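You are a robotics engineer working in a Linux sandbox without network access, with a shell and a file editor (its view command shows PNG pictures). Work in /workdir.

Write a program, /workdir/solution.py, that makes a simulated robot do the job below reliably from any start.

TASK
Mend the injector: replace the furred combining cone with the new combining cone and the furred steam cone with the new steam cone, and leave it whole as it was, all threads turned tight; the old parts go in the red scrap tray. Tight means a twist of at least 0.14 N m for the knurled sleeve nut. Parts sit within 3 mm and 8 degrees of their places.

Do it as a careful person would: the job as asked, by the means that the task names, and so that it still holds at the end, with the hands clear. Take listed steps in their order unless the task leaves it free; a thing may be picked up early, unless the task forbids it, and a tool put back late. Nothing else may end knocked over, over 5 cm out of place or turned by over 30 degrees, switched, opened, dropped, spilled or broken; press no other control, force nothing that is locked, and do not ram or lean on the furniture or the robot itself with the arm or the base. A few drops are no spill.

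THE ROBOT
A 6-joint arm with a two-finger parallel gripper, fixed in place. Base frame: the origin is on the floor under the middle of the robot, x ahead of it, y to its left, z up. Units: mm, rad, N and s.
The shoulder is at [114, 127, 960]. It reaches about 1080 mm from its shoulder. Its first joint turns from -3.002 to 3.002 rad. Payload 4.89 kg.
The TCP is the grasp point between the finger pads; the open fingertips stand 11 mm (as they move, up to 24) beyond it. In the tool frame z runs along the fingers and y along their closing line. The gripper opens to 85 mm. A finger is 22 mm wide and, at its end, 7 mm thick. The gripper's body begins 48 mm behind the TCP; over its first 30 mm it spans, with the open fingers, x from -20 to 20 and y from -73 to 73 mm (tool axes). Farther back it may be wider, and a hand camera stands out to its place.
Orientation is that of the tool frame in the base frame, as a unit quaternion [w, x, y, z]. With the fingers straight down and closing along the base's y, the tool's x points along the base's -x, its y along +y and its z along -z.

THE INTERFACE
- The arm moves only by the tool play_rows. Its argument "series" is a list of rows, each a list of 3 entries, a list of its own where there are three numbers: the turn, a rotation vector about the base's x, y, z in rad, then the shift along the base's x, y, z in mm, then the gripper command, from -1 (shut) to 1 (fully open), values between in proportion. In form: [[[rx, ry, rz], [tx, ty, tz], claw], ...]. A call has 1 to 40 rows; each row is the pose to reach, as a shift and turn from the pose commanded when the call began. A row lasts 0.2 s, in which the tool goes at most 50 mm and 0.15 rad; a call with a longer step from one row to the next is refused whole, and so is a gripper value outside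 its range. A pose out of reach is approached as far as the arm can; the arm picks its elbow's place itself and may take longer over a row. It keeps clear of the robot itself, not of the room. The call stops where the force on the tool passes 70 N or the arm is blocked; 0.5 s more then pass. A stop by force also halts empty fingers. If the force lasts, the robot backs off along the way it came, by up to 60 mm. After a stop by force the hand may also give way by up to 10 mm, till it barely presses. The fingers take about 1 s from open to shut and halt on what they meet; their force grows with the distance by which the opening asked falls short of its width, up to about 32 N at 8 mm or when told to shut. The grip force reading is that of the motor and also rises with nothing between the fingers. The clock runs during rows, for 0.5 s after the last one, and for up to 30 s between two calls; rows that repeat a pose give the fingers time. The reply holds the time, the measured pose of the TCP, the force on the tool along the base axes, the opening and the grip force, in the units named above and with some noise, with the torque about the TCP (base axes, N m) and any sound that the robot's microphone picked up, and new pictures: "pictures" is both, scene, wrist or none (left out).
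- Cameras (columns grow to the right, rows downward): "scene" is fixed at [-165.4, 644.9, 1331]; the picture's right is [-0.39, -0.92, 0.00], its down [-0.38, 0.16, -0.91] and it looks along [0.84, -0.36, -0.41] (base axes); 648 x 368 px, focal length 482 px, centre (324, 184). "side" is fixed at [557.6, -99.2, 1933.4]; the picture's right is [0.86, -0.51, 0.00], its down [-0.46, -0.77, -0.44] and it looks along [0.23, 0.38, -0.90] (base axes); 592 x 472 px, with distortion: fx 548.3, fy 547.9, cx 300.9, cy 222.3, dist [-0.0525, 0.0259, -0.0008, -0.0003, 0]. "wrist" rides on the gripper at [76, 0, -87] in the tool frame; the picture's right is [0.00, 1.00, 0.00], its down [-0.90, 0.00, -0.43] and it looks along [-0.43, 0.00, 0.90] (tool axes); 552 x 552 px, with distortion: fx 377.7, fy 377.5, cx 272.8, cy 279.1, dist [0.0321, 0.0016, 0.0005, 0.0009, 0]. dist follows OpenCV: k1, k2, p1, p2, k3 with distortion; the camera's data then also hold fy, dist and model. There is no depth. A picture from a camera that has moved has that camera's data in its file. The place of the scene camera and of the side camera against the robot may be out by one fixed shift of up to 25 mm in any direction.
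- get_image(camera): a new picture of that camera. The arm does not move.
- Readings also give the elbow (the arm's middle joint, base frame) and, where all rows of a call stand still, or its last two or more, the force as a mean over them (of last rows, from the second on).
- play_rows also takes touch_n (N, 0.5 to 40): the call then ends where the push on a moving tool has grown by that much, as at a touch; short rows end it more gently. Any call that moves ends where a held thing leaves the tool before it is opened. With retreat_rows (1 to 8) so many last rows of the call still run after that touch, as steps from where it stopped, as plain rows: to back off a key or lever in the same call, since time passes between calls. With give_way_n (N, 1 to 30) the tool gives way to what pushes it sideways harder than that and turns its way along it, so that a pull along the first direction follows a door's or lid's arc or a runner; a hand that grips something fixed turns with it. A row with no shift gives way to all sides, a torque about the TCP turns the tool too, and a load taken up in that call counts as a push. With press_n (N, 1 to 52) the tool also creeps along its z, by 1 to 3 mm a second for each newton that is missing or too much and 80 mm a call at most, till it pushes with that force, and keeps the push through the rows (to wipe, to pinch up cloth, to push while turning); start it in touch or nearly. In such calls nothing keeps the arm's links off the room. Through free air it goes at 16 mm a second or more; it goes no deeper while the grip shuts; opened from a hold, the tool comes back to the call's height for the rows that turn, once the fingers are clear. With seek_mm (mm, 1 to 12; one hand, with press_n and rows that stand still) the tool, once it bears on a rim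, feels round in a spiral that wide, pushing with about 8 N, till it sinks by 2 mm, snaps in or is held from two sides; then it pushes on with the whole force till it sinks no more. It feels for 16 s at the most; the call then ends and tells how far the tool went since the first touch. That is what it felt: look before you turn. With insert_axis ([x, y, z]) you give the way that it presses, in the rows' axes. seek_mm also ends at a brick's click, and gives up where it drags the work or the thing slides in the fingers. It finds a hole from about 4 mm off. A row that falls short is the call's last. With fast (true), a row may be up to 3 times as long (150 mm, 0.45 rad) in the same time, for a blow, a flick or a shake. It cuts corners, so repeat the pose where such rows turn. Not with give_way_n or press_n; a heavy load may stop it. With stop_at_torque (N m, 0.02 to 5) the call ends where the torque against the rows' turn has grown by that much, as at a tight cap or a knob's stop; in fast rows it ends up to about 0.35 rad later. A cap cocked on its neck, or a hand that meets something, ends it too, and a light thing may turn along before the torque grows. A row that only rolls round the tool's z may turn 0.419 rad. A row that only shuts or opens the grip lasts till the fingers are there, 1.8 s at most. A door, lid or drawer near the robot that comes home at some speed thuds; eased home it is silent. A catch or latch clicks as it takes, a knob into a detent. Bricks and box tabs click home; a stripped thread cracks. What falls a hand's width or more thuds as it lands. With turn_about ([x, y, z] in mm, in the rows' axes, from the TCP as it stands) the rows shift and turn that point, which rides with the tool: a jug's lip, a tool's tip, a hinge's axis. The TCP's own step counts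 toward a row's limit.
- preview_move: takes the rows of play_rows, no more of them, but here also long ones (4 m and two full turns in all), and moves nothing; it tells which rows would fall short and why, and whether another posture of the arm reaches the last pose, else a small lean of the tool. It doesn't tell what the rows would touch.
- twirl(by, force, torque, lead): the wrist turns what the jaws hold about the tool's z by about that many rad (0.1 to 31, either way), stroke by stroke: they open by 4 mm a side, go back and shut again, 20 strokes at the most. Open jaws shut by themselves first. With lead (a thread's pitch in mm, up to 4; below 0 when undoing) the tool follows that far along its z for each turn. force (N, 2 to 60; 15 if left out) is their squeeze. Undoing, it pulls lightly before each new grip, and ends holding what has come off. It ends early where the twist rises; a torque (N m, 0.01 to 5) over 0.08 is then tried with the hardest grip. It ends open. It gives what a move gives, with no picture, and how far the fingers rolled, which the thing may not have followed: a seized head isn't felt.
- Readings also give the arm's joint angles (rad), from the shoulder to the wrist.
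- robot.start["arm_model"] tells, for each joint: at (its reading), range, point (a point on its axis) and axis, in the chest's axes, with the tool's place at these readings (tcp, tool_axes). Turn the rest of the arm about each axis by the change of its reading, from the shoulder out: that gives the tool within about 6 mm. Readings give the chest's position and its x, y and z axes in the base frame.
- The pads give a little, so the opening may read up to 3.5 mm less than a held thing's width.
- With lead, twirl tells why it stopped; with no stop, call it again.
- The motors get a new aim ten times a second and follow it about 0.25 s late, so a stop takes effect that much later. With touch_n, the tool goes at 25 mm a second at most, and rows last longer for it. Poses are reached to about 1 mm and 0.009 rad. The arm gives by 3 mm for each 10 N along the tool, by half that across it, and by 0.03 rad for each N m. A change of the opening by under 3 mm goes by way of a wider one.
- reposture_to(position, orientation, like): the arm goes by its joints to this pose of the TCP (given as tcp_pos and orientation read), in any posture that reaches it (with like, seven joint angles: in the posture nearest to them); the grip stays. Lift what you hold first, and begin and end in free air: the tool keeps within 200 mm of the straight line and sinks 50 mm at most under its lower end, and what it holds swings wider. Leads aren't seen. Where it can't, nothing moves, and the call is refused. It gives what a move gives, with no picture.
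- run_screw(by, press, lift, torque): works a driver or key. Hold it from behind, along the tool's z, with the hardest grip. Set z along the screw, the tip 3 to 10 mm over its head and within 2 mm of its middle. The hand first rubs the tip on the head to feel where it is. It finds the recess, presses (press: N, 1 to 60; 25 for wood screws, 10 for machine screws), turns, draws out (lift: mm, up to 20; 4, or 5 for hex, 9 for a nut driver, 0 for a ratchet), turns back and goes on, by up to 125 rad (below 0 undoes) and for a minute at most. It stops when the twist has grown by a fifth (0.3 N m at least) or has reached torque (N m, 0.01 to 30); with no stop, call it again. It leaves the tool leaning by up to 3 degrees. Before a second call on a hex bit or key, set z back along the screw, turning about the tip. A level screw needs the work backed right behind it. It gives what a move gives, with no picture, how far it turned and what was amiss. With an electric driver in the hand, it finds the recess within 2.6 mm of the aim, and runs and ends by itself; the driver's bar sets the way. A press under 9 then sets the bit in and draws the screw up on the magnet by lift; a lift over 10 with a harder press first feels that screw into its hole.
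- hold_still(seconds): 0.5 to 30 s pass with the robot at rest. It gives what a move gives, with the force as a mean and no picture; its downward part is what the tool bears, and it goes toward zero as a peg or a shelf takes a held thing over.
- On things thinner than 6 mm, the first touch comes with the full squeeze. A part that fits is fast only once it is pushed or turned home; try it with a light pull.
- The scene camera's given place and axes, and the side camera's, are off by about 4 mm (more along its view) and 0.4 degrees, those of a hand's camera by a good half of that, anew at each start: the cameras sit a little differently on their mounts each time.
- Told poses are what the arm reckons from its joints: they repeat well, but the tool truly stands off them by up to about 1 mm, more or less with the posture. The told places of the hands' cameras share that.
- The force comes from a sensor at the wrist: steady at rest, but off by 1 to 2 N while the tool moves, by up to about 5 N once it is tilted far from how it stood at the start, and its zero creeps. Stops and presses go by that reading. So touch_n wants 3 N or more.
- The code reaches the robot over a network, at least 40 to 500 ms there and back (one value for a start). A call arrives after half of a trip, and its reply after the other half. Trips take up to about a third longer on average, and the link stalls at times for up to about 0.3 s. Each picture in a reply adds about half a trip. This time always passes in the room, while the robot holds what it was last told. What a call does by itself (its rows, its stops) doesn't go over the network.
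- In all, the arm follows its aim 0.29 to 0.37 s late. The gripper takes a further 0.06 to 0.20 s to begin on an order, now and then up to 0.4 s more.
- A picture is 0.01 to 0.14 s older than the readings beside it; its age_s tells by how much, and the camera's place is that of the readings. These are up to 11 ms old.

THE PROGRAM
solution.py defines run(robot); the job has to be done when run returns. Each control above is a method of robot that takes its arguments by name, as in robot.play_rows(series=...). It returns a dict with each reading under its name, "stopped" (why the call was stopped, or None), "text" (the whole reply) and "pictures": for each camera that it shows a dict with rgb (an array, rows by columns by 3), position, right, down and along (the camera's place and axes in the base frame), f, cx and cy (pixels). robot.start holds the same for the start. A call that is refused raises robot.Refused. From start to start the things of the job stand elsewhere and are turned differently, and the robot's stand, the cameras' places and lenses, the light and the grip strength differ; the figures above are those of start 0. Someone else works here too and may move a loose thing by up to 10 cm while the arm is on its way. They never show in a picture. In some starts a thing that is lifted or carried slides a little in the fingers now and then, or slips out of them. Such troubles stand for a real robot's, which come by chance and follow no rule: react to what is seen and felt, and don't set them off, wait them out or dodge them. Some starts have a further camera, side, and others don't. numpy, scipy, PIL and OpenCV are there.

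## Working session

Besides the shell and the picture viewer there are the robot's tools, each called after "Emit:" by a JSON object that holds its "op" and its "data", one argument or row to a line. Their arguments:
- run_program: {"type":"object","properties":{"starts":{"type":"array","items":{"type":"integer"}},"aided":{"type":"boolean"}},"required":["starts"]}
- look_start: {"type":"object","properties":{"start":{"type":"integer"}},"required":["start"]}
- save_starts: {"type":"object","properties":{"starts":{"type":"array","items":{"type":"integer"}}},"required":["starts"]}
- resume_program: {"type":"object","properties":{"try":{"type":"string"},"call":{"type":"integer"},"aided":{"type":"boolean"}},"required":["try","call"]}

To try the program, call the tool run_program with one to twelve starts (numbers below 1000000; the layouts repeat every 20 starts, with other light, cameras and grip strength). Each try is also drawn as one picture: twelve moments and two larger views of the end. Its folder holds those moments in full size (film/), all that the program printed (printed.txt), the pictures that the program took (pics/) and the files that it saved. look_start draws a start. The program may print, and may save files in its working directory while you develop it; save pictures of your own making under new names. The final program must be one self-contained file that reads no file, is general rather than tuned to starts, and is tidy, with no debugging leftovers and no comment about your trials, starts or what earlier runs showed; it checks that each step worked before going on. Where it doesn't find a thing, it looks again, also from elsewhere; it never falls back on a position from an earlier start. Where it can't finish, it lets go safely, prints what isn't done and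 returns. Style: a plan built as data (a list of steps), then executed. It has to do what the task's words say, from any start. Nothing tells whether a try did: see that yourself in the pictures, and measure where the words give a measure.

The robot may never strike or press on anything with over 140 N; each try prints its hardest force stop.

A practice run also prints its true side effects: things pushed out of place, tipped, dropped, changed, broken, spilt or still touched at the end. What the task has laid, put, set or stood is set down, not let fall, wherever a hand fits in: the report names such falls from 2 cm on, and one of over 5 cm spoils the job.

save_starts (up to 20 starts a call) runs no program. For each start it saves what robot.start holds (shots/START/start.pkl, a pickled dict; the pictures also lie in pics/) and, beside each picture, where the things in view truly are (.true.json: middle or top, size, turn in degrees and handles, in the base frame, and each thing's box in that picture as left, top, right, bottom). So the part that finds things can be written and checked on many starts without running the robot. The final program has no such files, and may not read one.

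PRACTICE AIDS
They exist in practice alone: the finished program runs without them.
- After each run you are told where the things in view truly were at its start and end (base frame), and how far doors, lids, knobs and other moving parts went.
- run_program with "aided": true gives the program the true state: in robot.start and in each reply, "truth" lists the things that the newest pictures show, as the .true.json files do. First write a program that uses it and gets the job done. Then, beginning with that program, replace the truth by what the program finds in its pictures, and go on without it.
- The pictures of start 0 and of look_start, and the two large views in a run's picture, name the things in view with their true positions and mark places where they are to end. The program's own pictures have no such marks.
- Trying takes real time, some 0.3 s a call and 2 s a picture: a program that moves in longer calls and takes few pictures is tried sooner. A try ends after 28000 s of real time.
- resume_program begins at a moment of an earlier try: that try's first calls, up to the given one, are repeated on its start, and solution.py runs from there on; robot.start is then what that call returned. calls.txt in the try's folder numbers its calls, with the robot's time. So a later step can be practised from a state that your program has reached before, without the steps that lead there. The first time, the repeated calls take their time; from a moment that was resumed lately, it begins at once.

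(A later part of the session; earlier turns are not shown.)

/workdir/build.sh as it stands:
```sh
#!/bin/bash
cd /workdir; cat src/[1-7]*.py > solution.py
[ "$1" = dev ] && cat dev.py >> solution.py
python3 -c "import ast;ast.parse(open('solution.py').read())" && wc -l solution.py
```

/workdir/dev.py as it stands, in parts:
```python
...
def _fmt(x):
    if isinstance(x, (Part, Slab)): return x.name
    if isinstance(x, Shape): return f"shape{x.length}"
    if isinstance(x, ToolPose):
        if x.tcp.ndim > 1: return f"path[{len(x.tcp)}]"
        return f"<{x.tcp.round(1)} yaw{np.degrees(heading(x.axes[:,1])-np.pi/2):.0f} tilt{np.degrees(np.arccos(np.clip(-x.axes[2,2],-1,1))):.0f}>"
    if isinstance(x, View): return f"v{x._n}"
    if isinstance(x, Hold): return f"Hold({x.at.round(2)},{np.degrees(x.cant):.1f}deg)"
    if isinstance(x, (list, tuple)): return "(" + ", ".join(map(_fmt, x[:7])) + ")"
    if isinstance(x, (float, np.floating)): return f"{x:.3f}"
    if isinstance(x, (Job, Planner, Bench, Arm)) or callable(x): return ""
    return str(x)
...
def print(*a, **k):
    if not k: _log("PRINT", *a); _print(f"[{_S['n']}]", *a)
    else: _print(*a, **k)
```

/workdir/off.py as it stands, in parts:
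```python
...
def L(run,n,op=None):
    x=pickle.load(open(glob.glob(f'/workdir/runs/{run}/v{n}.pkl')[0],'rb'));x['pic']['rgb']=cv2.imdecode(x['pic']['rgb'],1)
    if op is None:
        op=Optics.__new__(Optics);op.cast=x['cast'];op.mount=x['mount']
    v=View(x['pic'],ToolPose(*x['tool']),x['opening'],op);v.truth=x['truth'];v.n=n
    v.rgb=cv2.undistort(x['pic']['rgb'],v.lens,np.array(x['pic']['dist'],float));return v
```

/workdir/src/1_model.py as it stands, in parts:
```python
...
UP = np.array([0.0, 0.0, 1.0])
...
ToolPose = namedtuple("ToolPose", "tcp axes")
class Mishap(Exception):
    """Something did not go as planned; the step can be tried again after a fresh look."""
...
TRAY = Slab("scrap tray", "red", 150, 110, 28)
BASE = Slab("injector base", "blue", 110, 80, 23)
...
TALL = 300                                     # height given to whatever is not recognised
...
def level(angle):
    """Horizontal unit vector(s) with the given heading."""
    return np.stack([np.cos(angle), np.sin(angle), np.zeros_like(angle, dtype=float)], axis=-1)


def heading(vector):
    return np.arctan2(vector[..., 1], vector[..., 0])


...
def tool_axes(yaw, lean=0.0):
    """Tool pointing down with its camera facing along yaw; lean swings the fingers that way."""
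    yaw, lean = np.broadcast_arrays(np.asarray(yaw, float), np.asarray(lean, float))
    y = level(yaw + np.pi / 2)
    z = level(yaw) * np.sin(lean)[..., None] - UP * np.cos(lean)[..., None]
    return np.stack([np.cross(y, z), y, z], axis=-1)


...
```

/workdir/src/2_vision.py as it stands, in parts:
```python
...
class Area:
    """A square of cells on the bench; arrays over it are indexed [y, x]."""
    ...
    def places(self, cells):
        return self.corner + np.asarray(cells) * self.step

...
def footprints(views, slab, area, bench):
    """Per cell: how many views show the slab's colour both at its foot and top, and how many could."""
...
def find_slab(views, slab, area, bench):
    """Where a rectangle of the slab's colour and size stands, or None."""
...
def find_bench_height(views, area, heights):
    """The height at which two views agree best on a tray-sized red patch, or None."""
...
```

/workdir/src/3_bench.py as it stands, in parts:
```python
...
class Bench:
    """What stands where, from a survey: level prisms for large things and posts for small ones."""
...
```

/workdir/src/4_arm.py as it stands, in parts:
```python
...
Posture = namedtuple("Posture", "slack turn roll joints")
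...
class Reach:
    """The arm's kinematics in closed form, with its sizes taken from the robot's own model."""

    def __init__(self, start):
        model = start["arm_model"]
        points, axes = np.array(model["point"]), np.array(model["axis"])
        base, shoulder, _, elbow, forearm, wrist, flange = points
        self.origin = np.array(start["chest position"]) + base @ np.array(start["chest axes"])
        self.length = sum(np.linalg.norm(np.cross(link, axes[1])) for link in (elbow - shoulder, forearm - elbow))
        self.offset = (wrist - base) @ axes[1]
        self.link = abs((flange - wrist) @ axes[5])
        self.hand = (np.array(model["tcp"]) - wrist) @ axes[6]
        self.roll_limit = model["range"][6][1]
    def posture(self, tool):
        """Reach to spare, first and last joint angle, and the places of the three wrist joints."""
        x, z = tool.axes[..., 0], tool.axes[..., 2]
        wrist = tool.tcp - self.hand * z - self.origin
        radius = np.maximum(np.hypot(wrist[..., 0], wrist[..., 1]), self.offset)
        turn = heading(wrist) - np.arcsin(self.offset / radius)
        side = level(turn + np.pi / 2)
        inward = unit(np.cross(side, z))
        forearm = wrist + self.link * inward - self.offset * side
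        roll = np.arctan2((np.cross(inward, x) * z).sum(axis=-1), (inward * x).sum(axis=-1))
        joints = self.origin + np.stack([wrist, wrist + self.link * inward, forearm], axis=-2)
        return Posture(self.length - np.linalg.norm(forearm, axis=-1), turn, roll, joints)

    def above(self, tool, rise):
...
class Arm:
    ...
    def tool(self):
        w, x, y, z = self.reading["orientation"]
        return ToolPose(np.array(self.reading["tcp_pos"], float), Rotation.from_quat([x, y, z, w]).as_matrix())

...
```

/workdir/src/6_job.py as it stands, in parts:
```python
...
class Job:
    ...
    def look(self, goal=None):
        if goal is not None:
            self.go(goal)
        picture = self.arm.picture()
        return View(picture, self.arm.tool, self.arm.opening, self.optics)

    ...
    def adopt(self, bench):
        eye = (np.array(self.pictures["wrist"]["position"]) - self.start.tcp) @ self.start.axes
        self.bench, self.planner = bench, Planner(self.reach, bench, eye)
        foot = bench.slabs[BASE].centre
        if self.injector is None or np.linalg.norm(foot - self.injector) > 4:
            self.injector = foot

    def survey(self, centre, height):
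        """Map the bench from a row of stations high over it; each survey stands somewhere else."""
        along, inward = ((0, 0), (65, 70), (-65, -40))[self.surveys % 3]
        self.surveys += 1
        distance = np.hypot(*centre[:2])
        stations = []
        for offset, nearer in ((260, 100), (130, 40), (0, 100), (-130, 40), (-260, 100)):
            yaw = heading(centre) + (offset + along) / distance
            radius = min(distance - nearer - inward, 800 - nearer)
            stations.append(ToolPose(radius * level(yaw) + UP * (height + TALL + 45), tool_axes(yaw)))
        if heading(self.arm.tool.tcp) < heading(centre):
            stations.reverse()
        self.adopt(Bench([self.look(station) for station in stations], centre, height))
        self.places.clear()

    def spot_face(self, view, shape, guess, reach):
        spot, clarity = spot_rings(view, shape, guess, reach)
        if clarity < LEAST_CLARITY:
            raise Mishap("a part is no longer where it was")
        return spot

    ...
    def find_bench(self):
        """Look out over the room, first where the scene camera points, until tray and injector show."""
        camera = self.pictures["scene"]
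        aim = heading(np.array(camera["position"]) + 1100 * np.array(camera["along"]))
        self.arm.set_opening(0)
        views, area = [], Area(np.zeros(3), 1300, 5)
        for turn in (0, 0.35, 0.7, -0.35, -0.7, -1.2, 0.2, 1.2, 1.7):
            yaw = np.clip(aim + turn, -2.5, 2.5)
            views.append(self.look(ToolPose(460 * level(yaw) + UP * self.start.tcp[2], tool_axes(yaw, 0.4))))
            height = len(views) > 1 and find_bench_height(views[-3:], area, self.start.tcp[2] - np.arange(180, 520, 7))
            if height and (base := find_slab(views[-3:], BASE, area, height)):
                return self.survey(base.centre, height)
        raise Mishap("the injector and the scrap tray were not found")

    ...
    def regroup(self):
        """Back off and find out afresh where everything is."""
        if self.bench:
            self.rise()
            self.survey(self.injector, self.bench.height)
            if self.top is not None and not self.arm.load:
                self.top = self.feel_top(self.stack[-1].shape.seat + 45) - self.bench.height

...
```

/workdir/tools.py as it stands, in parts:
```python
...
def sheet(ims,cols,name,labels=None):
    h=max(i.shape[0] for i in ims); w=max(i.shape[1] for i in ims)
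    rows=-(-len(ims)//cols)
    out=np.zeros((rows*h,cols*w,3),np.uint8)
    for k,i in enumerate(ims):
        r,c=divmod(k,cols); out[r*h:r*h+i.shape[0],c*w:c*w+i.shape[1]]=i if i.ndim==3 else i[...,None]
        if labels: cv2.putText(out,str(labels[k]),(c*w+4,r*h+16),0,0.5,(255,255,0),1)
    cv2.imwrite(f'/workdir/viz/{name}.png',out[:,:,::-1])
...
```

View /workdir/viz/s.png

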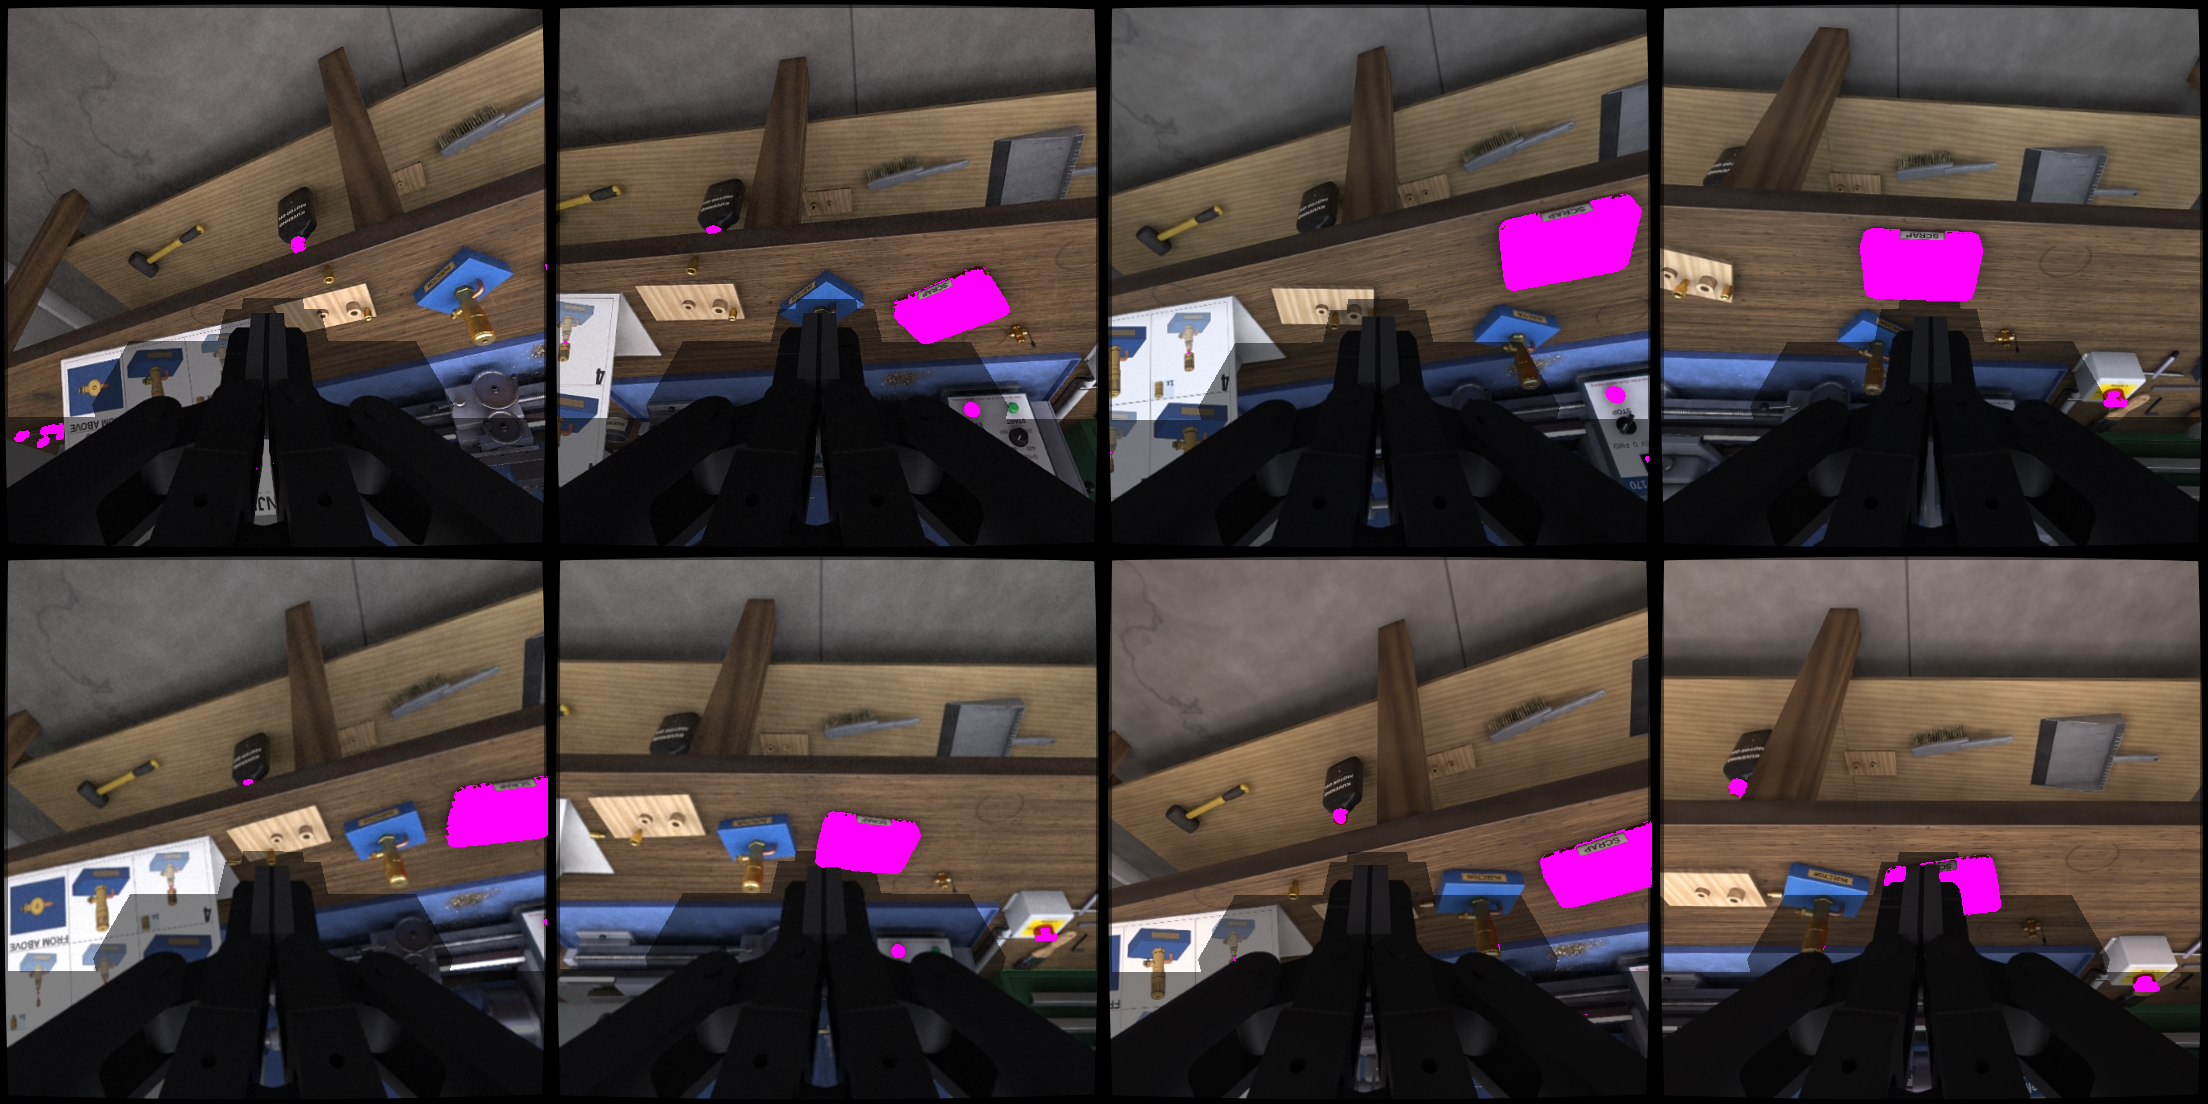

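```bash
cd /workdir && python3 - <<'EOF'
s=open('src/6_job.py').read()
old=s[s.index('    def survey(self'):s.index('    def spot_face')]
new='''    def survey(self, centre, height):
        """Views of the bench from a row of stations high over it; each survey stands somewhere else."""
        along, inward = ((0, 0), (65, 70), (-65, -40))[self.surveys % 3]
        self.surveys += 1
        distance = np.hypot(*centre[:2])
        stations = []
        for offset, nearer in ((260, 100), (130, 40), (0, 100), (-130, 40), (-260, 100)):
            yaw = heading(centre) + (offset + along) / distance
            radius = min(distance - inward, 820) - nearer
            stations.append(ToolPose(radius * level(yaw) + UP * (height + TALL + 45), tool_axes(yaw)))
        if heading(self.arm.tool.tcp) < heading(centre):
            stations.reverse()
        return [self.look(station) for station in stations]

'''
s=s.replace(old,new)
old=s[s.index('        views, area = [], Area(np.zeros(3)'):s.index('        raise Mishap("the injector and the scrap tray were not found")')]
new='''        views, area, heights = [], Area(np.zeros(3), 1300, 5), self.start.tcp[2] - np.arange(180, 520, 7)
        for turn in (0.2, 0.5, 0.8, -0.1, -0.4, -0.8, -1.2, -0.3, 0.6, 1.2, 1.6):
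            yaw = np.clip(aim + turn, -2.5, 2.5)
            views.append(self.look(ToolPose(620 * level(yaw) + UP * (self.start.tcp[2] + 60), tool_axes(yaw, 0.3))))
            height = len(views) > 1 and find_bench_height(views[-3:], area, heights)
            if height and (base := find_slab(views[-3:], BASE, area, height)):
                views = self.survey(base.centre, height + 10)
                height = find_bench_height(views, Area(base.centre, 480, 3), height + np.arange(-42, 43, 3)) or height
                return self.adopt(Bench(views, base.centre, height))
'''
s=s.replace(old,new)
s=s.replace('''            self.survey(self.injector, self.bench.height)
''','''            self.adopt(Bench(self.survey(self.injector, self.bench.height), self.injector, self.bench.height))
''')
s=s.replace('''        foot = bench.slabs[BASE].centre
''','''        self.places.clear()
        foot = bench.slabs[BASE].centre
''')
open('src/6_job.py','w').write(s)
s=open('src/4_arm.py').read()
s=s.replace('''        return Posture(self.length - np.linalg.norm(forearm, axis=-1), turn, roll, joints)
''','''        slack = np.minimum(self.length - np.linalg.norm(forearm, axis=-1),
                           np.linalg.norm(forearm[..., :2], axis=-1) - self.NEAREST)
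        return Posture(slack, turn, roll, joints)
''')
s=s.replace('''robot's own model."""

    def __init__(self, start):''','''robot's own model."""
    NEAREST = 270  # with the forearm's end any nearer, the elbow swings back into the robot's body

    def __init__(self, start):''')
open('src/4_arm.py','w').write(s)
s=open('dev.py').read()
s=s.replace('''    if isinstance(x, (Job,''','''    if isinstance(x, Area) or (isinstance(x, np.ndarray) and x.size > 12): return ""
    if isinstance(x, (Job,''')
open('dev.py','w').write(s)
EOF
./build.sh dev
```

```text
1451 solution.py
```

Emit:
{"op": "run_program", "data": {
  "starts": [0,9,4,17],
  "aided": true
}}

```text
start 0: the program ran to its end; ended at 304 s after 133 calls; force stops 0; side effects: none; picture: runs/009_start0/film.png
truly, at the start (base frame, mm): injector body middle [649.0, 509.0, 899.0], turned -5.0 degrees; new combining cone middle [688.0, 314.0, 874.0], turned 82.0 degrees; new steam cone middle [748.0, 408.0, 881.0], turned -176.0 degrees; knurled sleeve nut middle [649.0, 509.0, 951.0], turned -5.0 degrees; red scrap tray top [528.0, 674.0, 864.0], turned 166.0 degrees
truly, at the end (base frame, mm): injector body middle [649.0, 509.0, 899.0], turned -5.0 degrees; new combining cone middle [688.0, 314.0, 874.0], turned 82.0 degrees; new steam cone middle [748.0, 408.0, 881.0], turned -176.0 degrees; knurled sleeve nut middle [649.0, 509.0, 951.0], turned -5.0 degrees; red scrap tray top [528.0, 674.0, 864.0], turned 166.0 degrees
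[23] find the injector and map the bench: the injector and the scrap tray were not found
[45] find the injector and map the bench: the injector and the scrap tray were not found
[67] find the injector and map the bench: the injector and the scrap tray were not found
[89] find the injector and map the bench: the injector and the scrap tray were not found
[111] find the injector and map the bench: the injector and the scrap tray were not found
[133] find the injector and map the bench: the injector and the scrap tray were not found
[133] Not done: find the injector and map the bench; calibrate the wrist camera; find the new combining cone; find the new steam cone; unscrew the sleeve nut and stand it aside; put the furred steam cone in the scrap tray; put the furred combining cone in the scrap tray; fit the new combining cone; fit the new steam cone; screw the sleeve nut on tight; take the hand clear

start 9: the program ran to its end; ended at 324 s after 133 calls; force stops 0; side effects: none; picture: runs/009_start9/film.png
truly, at the start (base frame, mm): injector body middle [664.0, 612.0, 899.0], turned -82.0 degrees; new combining cone middle [763.0, 333.0, 884.0], turned 110.0 degrees; new steam cone middle [729.0, 381.0, 881.0], turned -46.0 degrees; knurled sleeve nut middle [664.0, 612.0, 951.0], turned -82.0 degrees; red scrap tray top [490.0, 530.0, 864.0], turned 135.0 degrees; red scrap tray middle [490.0, 530.0, 874.0], turned -45.0 degrees
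truly, at the end (base frame, mm): injector body middle [664.0, 612.0, 899.0], turned -82.0 degrees; new combining cone middle [763.0, 333.0, 884.0], turned 110.0 degrees; new steam cone middle [729.0, 381.0, 881.0], turned -46.0 degrees; knurled sleeve nut middle [664.0, 612.0, 951.0], turned -82.0 degrees; red scrap tray top [490.0, 530.0, 864.0], turned 135.0 degrees
truly, parts that move: whistle valve lever turns from 0 (shut) to 12 (open) degrees: -0 at the start, -0 to -0 on the way, -0 at the end
[23] find the injector and map the bench: the injector and the scrap tray were not found
[45] find the injector and map the bench: the injector and the scrap tray were not found
[67] find the injector and map the bench: the injector and the scrap tray were not found
[89] find the injector and map the bench: the injector and the scrap tray were not found
[111] find the injector and map the bench: the injector and the scrap tray were not found
[133] find the injector and map the bench: the injector and the scrap tray were not found
[133] Not done: find the injector and map the bench; calibrate the wrist camera; find the new combining cone; find the new steam cone; unscrew the sleeve nut and stand it aside; put the furred steam cone in the scrap tray; put the furred combining cone in the scrap tray; fit the new combining cone; fit the new steam cone; screw the sleeve nut on tight; take the hand clear

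start 4: the program crashed; ended at 830 s after 214 calls; force stops 0; side effects: ij steam is still touched; picture: runs/009_start4/film.png
truly, at the start (base frame, mm): injector body middle [652.0, 513.0, 899.0], turned -36.0 degrees; new combining cone middle [773.0, 369.0, 884.0], turned 12.0 degrees; new steam cone middle [841.0, 329.0, 866.0], turned -145.0 degrees; knurled sleeve nut middle [652.0, 513.0, 951.0], turned -36.0 degrees; red scrap tray top [536.0, 645.0, 864.0], turned 126.0 degrees
truly, at the end (base frame, mm): injector body middle [652.0, 513.0, 899.0], turned -36.0 degrees; new combining cone middle [652.0, 513.0, 938.0], turned 42.0 degrees; new steam cone middle [693.0, 653.0, 917.0], turned 15.0 degrees; knurled sleeve nut middle [614.0, 434.0, 881.0], turned -127.0 degrees; furred combining cone middle [543.0, 613.0, 878.0], turned 23.0 degrees; furred steam cone middle [538.0, 644.0, 875.0], turned -22.0 degrees; red scrap tray top [536.0, 645.0, 864.0], turned 126.0 degrees; cross slide handwheel middle [835.0, 696.0, 998.0], turned to 0.0 degrees (shut 0.0, open 360.0); red scrap tray middle [536.0, 645.0, 874.0], turned -54.0 degrees; large carriage handwheel middle [847.0, 731.0, 918.0], turned to -0.0 degrees (shut 0.0, open 360.0); feed lever middle [912.0, 671.0, 930.0], turned to 0.0 degrees (shut 0.0, open 50.0); red stop button middle [675.0, 913.0, 932.0], slid to -0.0 (shut 0.0, open 5.0); union nut middle [502.0, 828.0, 888.0], turned -33.0 degrees; direction switch middle [676.0, 911.0, 985.0], turned to 45.0 degrees (shut -45.0, open 45.0); top slide middle [912.0, 781.0, 1038.0], slid to -0.0 (shut -8.0, open 30.0); whistle valve middle [502.0, 827.0, 875.0], turned -33.0 degrees
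truly, parts that move: whistle valve lever turns from 0 (shut) to 12 (open) degrees: -0 at the start, -0 to -0 on the way, -0 at the end; direction switch turns from -45 (shut) to 45 (open) degrees: 45 at the start, 45 to 45 on the way, 45 at the end; cross slide handwheel turns from 0 (shut) to 360 (open) degrees: 0 at the start, 0 to 0 on the way, 0 at the end; speed dial turns from -120 (shut) to 120 (open) degrees: 40 at the start, 40 to 40 on the way, 40 at the end; tool post lever turns from 0 (shut) to 90 (open) degrees: 0 at the start, 0 to 0 on the way, 0 at the end; large carriage handwheel turns from 0 (shut) to 360 (open) degrees: -0 at the start, -0 to -0 on the way, -0 at the end; feed lever turns from 0 (shut) to 50 (open) degrees: 0 at the start, 0 to 0 on the way, 0 at the end; top slide slides from -8 (shut) to 30 (open) mm: -0 at the start, -0 to -0 on the way, -0 at the end
[23] find the injector and map the bench: the injector and the scrap tray were not found
[45] find the injector and map the bench: the injector and the scrap tray were not found
[90] unscrew the sleeve nut and stand it aside: the sleeve nut does not come off
Traceback (most recent call last):
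  File "solution.py", line 1372, in run
    if not carry_out(job, step):
           ~~~~~~~~~^^^^^^^^^^^
  File "solution.py", line 1447, in carry_out
    _log("#####", step.text); return _co(job, step)
                                     ~~~^^^^^^^^^^^
  File "solution.py", line 1362, in carry_out
    step.action(job, *step.arguments)
    ~~~~~~~~~~~^^^^^^^^^^^^^^^^^^^^^^
  File "solution.py", line 1287, in fit
    self.take(part, MOST_CANT)
    ~~~~~~~~~^^^^^^^^^^^^^^^^^
  File "solution.py", line 1203, in take
    self.put_aside()
    ~~~~~~~~~~~~~~^^
  File "solution.py", line 1194, in put_aside
    self.set_down(self.bench.spare_spots(self.injector, 16))
    ~~~~~~~~~~~~~^^^^^^^^^^^^^^^^^^^^^^^^^^^^^^^^^^^^^^^^^^^
  File "solution.py", line 1402, in g
    t = _tm.process_time(); r = f(*a, **k)
                                ~^^^^^^^^^
  File "solution.py", line 1185, in set_down
    goal = self.carry(lambda hold: self.planner.placement(part.shape, hold, spots))
  File "solution.py", line 1172, in carry
    goal = choose(self.arm.load.hold)
  File "solution.py", line 1185, in <lambda>
    goal = self.carry(lambda hold: self.planner.placement(part.shape, hold, spots))
                                   ~~~~~~~~~~~~~~~~~~~~~~^^^^^^^^^^^^^^^^^^^^^^^^^
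  File "solution.py", line 1402, in g
    t = _tm.process_time(); r = f(*a, **k)
                                ~^^^^^^^^^
  File "solution.py", line 969, in placement
    tcp, axes, next_tcp, next_axes, liking = map(np.array, zip(*options))
    ^^^^^^^^^^^^^^^^^^^^^^^^^^^^^^^^^^^^^^
ValueError: not enough values to unpack (expected 5, got 0)

start 17: the program ran to its end; ended at 781 s after 266 calls; force stops 0; side effects: whistle valve was pushed out of place; picture: runs/009_start17/film.png
truly, at the start (base frame, mm): injector body middle [689.0, 484.0, 899.0], turned -67.0 degrees; new combining cone middle [793.0, 240.0, 874.0], turned 147.0 degrees; new steam cone middle [759.0, 442.0, 866.0], turned 38.0 degrees; knurled sleeve nut middle [689.0, 484.0, 951.0], turned -67.0 degrees; red scrap tray top [561.0, 602.0, 864.0], turned 148.0 degrees; cone board middle [817.0, 363.0, 873.0], turned -46.0 degrees
truly, at the end (base frame, mm): injector body middle [689.0, 484.0, 899.0], turned -67.0 degrees; new combining cone middle [753.0, 356.0, 872.0], turned 124.0 degrees; new steam cone middle [759.0, 442.0, 866.0], turned 38.0 degrees; knurled sleeve nut middle [726.0, 358.0, 881.0], turned 93.0 degrees; furred combining cone middle [592.0, 599.0, 878.0], turned -82.0 degrees; furred steam cone middle [561.0, 602.0, 875.0], turned -52.0 degrees; red scrap tray top [561.0, 602.0, 864.0], turned 148.0 degrees; whistle valve lever middle [574.0, 447.0, 893.0], turned to -0.0 degrees (shut 0.0, open 12.0); union nut middle [585.0, 459.0, 888.0], turned 48.0 degrees; whistle valve middle [585.0, 459.0, 875.0], turned 48.0 degrees; red scrap tray middle [561.0, 602.0, 874.0], turned -32.0 degrees; cone board middle [817.0, 363.0, 873.0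], turned -46.0 degrees
truly, parts that move: whistle valve lever turns from 0 (shut) to 12 (open) degrees: -0 at the start, -0 to -0 on the way, -0 at the end; speed dial turns from -120 (shut) to 120 (open) degrees: 40 at the start, 40 to 40 on the way, 40 at the end; direction switch turns from -45 (shut) to 45 (open) degrees: 45 at the start, 45 to 45 on the way, 45 at the end; red isolator switch turns from 0 (shut) to 90 (open) degrees: 90 at the start, 90 to 90 on the way, 90 at the end; cross slide handwheel turns from 0 (shut) to 360 (open) degrees: 0 at the start, 0 to 0 on the way, 0 at the end; tool post lever turns from 0 (shut) to 90 (open) degrees: 0 at the start, 0 to 0 on the way, 0 at the end; large carriage handwheel turns from 0 (shut) to 360 (open) degrees: -0 at the start, -0 to -0 on the way, -0 at the end; feed lever turns from 0 (shut) to 50 (open) degrees: 0 at the start, 0 to 0 on the way, 0 at the end
[23] find the injector and map the bench: the injector and the scrap tray were not found
solution.py:626: RuntimeWarning: overflow encountered in multiply
  return cv2.distanceTransform((~mask).astype(np.uint8), cv2.DIST_L2, 5) * self.area.step
[118] fit the new combining cone: the fingers met something on the way to the new combining cone
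[148] fit the new combining cone: the new combining cone slipped out of the fingers
[168] fit the new combining cone: the new combining cone was not found
[192] fit the new combining cone: the fingers met something on the way to the new combining cone
[235] fit the new combining cone: the new combining cone does not go on
[257] fit the new combining cone: the new combining cone does not go on
[266] Not done: fit the new combining cone; fit the new steam cone; screw the sleeve nut on tight; take the hand clear
```

```bash
cd /workdir && grep -h find_bench_h runs/009_start{0,9,4,17}/log.txt | cut -c1-90 | awk 'NR<5 || (NR>60 && NR<65) || (NR>120&&NR<125)'; python3 -c "
from off import *
ims=[]
for s in (0,9):
    vs=[L(f'009_start{s}',n) for n in (3,5,7)]
    for v in vs:
        im=v.rgb.copy();im[v.free<.5]//=2;im[v.red]=(255,0,255);im[v.blue]=(0,255,255);ims.append(im)
    a=Area(np.zeros(3),1300,5)
    sh,se=footprints(vs,BASE,a,860);st,_=footprints(vs,TRAY,a,860)
    im=np.stack([st*80,se*30,sh*80],-1).astype(np.uint8)[330:440,340:450][::-1];ims.append(cv2.resize(im,None,fx=5,fy=5,interpolation=0))
    print([find_slab(vs,BASE,a,h) for h in (850,860,870)])
sheet(ims,4,'s')
"
```

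```text
   . find_bench_height ((v3, v5), , ) -> 851.200 [0.9s]
   . find_bench_height ((v3, v5, v7), , ) -> 858.200 [1.1s]
   . find_bench_height ((v5, v7, v9), , ) -> 858.200 [1.2s]
   . find_bench_height ((v7, v9, v11), , ) -> None [0.9s]
   . find_bench_height ((v3, v5), , ) -> 858.600 [0.9s]
   . find_bench_height ((v3, v5, v7), , ) -> 858.600 [1.2s]
   . find_bench_height ((v5, v7, v9), , ) -> None [0.9s]
   . find_bench_height ((v7, v9, v11), , ) -> None [0.9s]
   . find_bench_height ((v3, v5), , ) -> 859.100 [0.8s]
   . find_bench_height ((v3, v5, v7), , ) -> 859.100 [1.2s]
   . find_bench_height ((v5, v7, v9), , ) -> 866.100 [1.2s]
   . find_bench_height ((v7, v9, v11), , ) -> None [1.0s]
[None, None, None]
[None, None, None]
```

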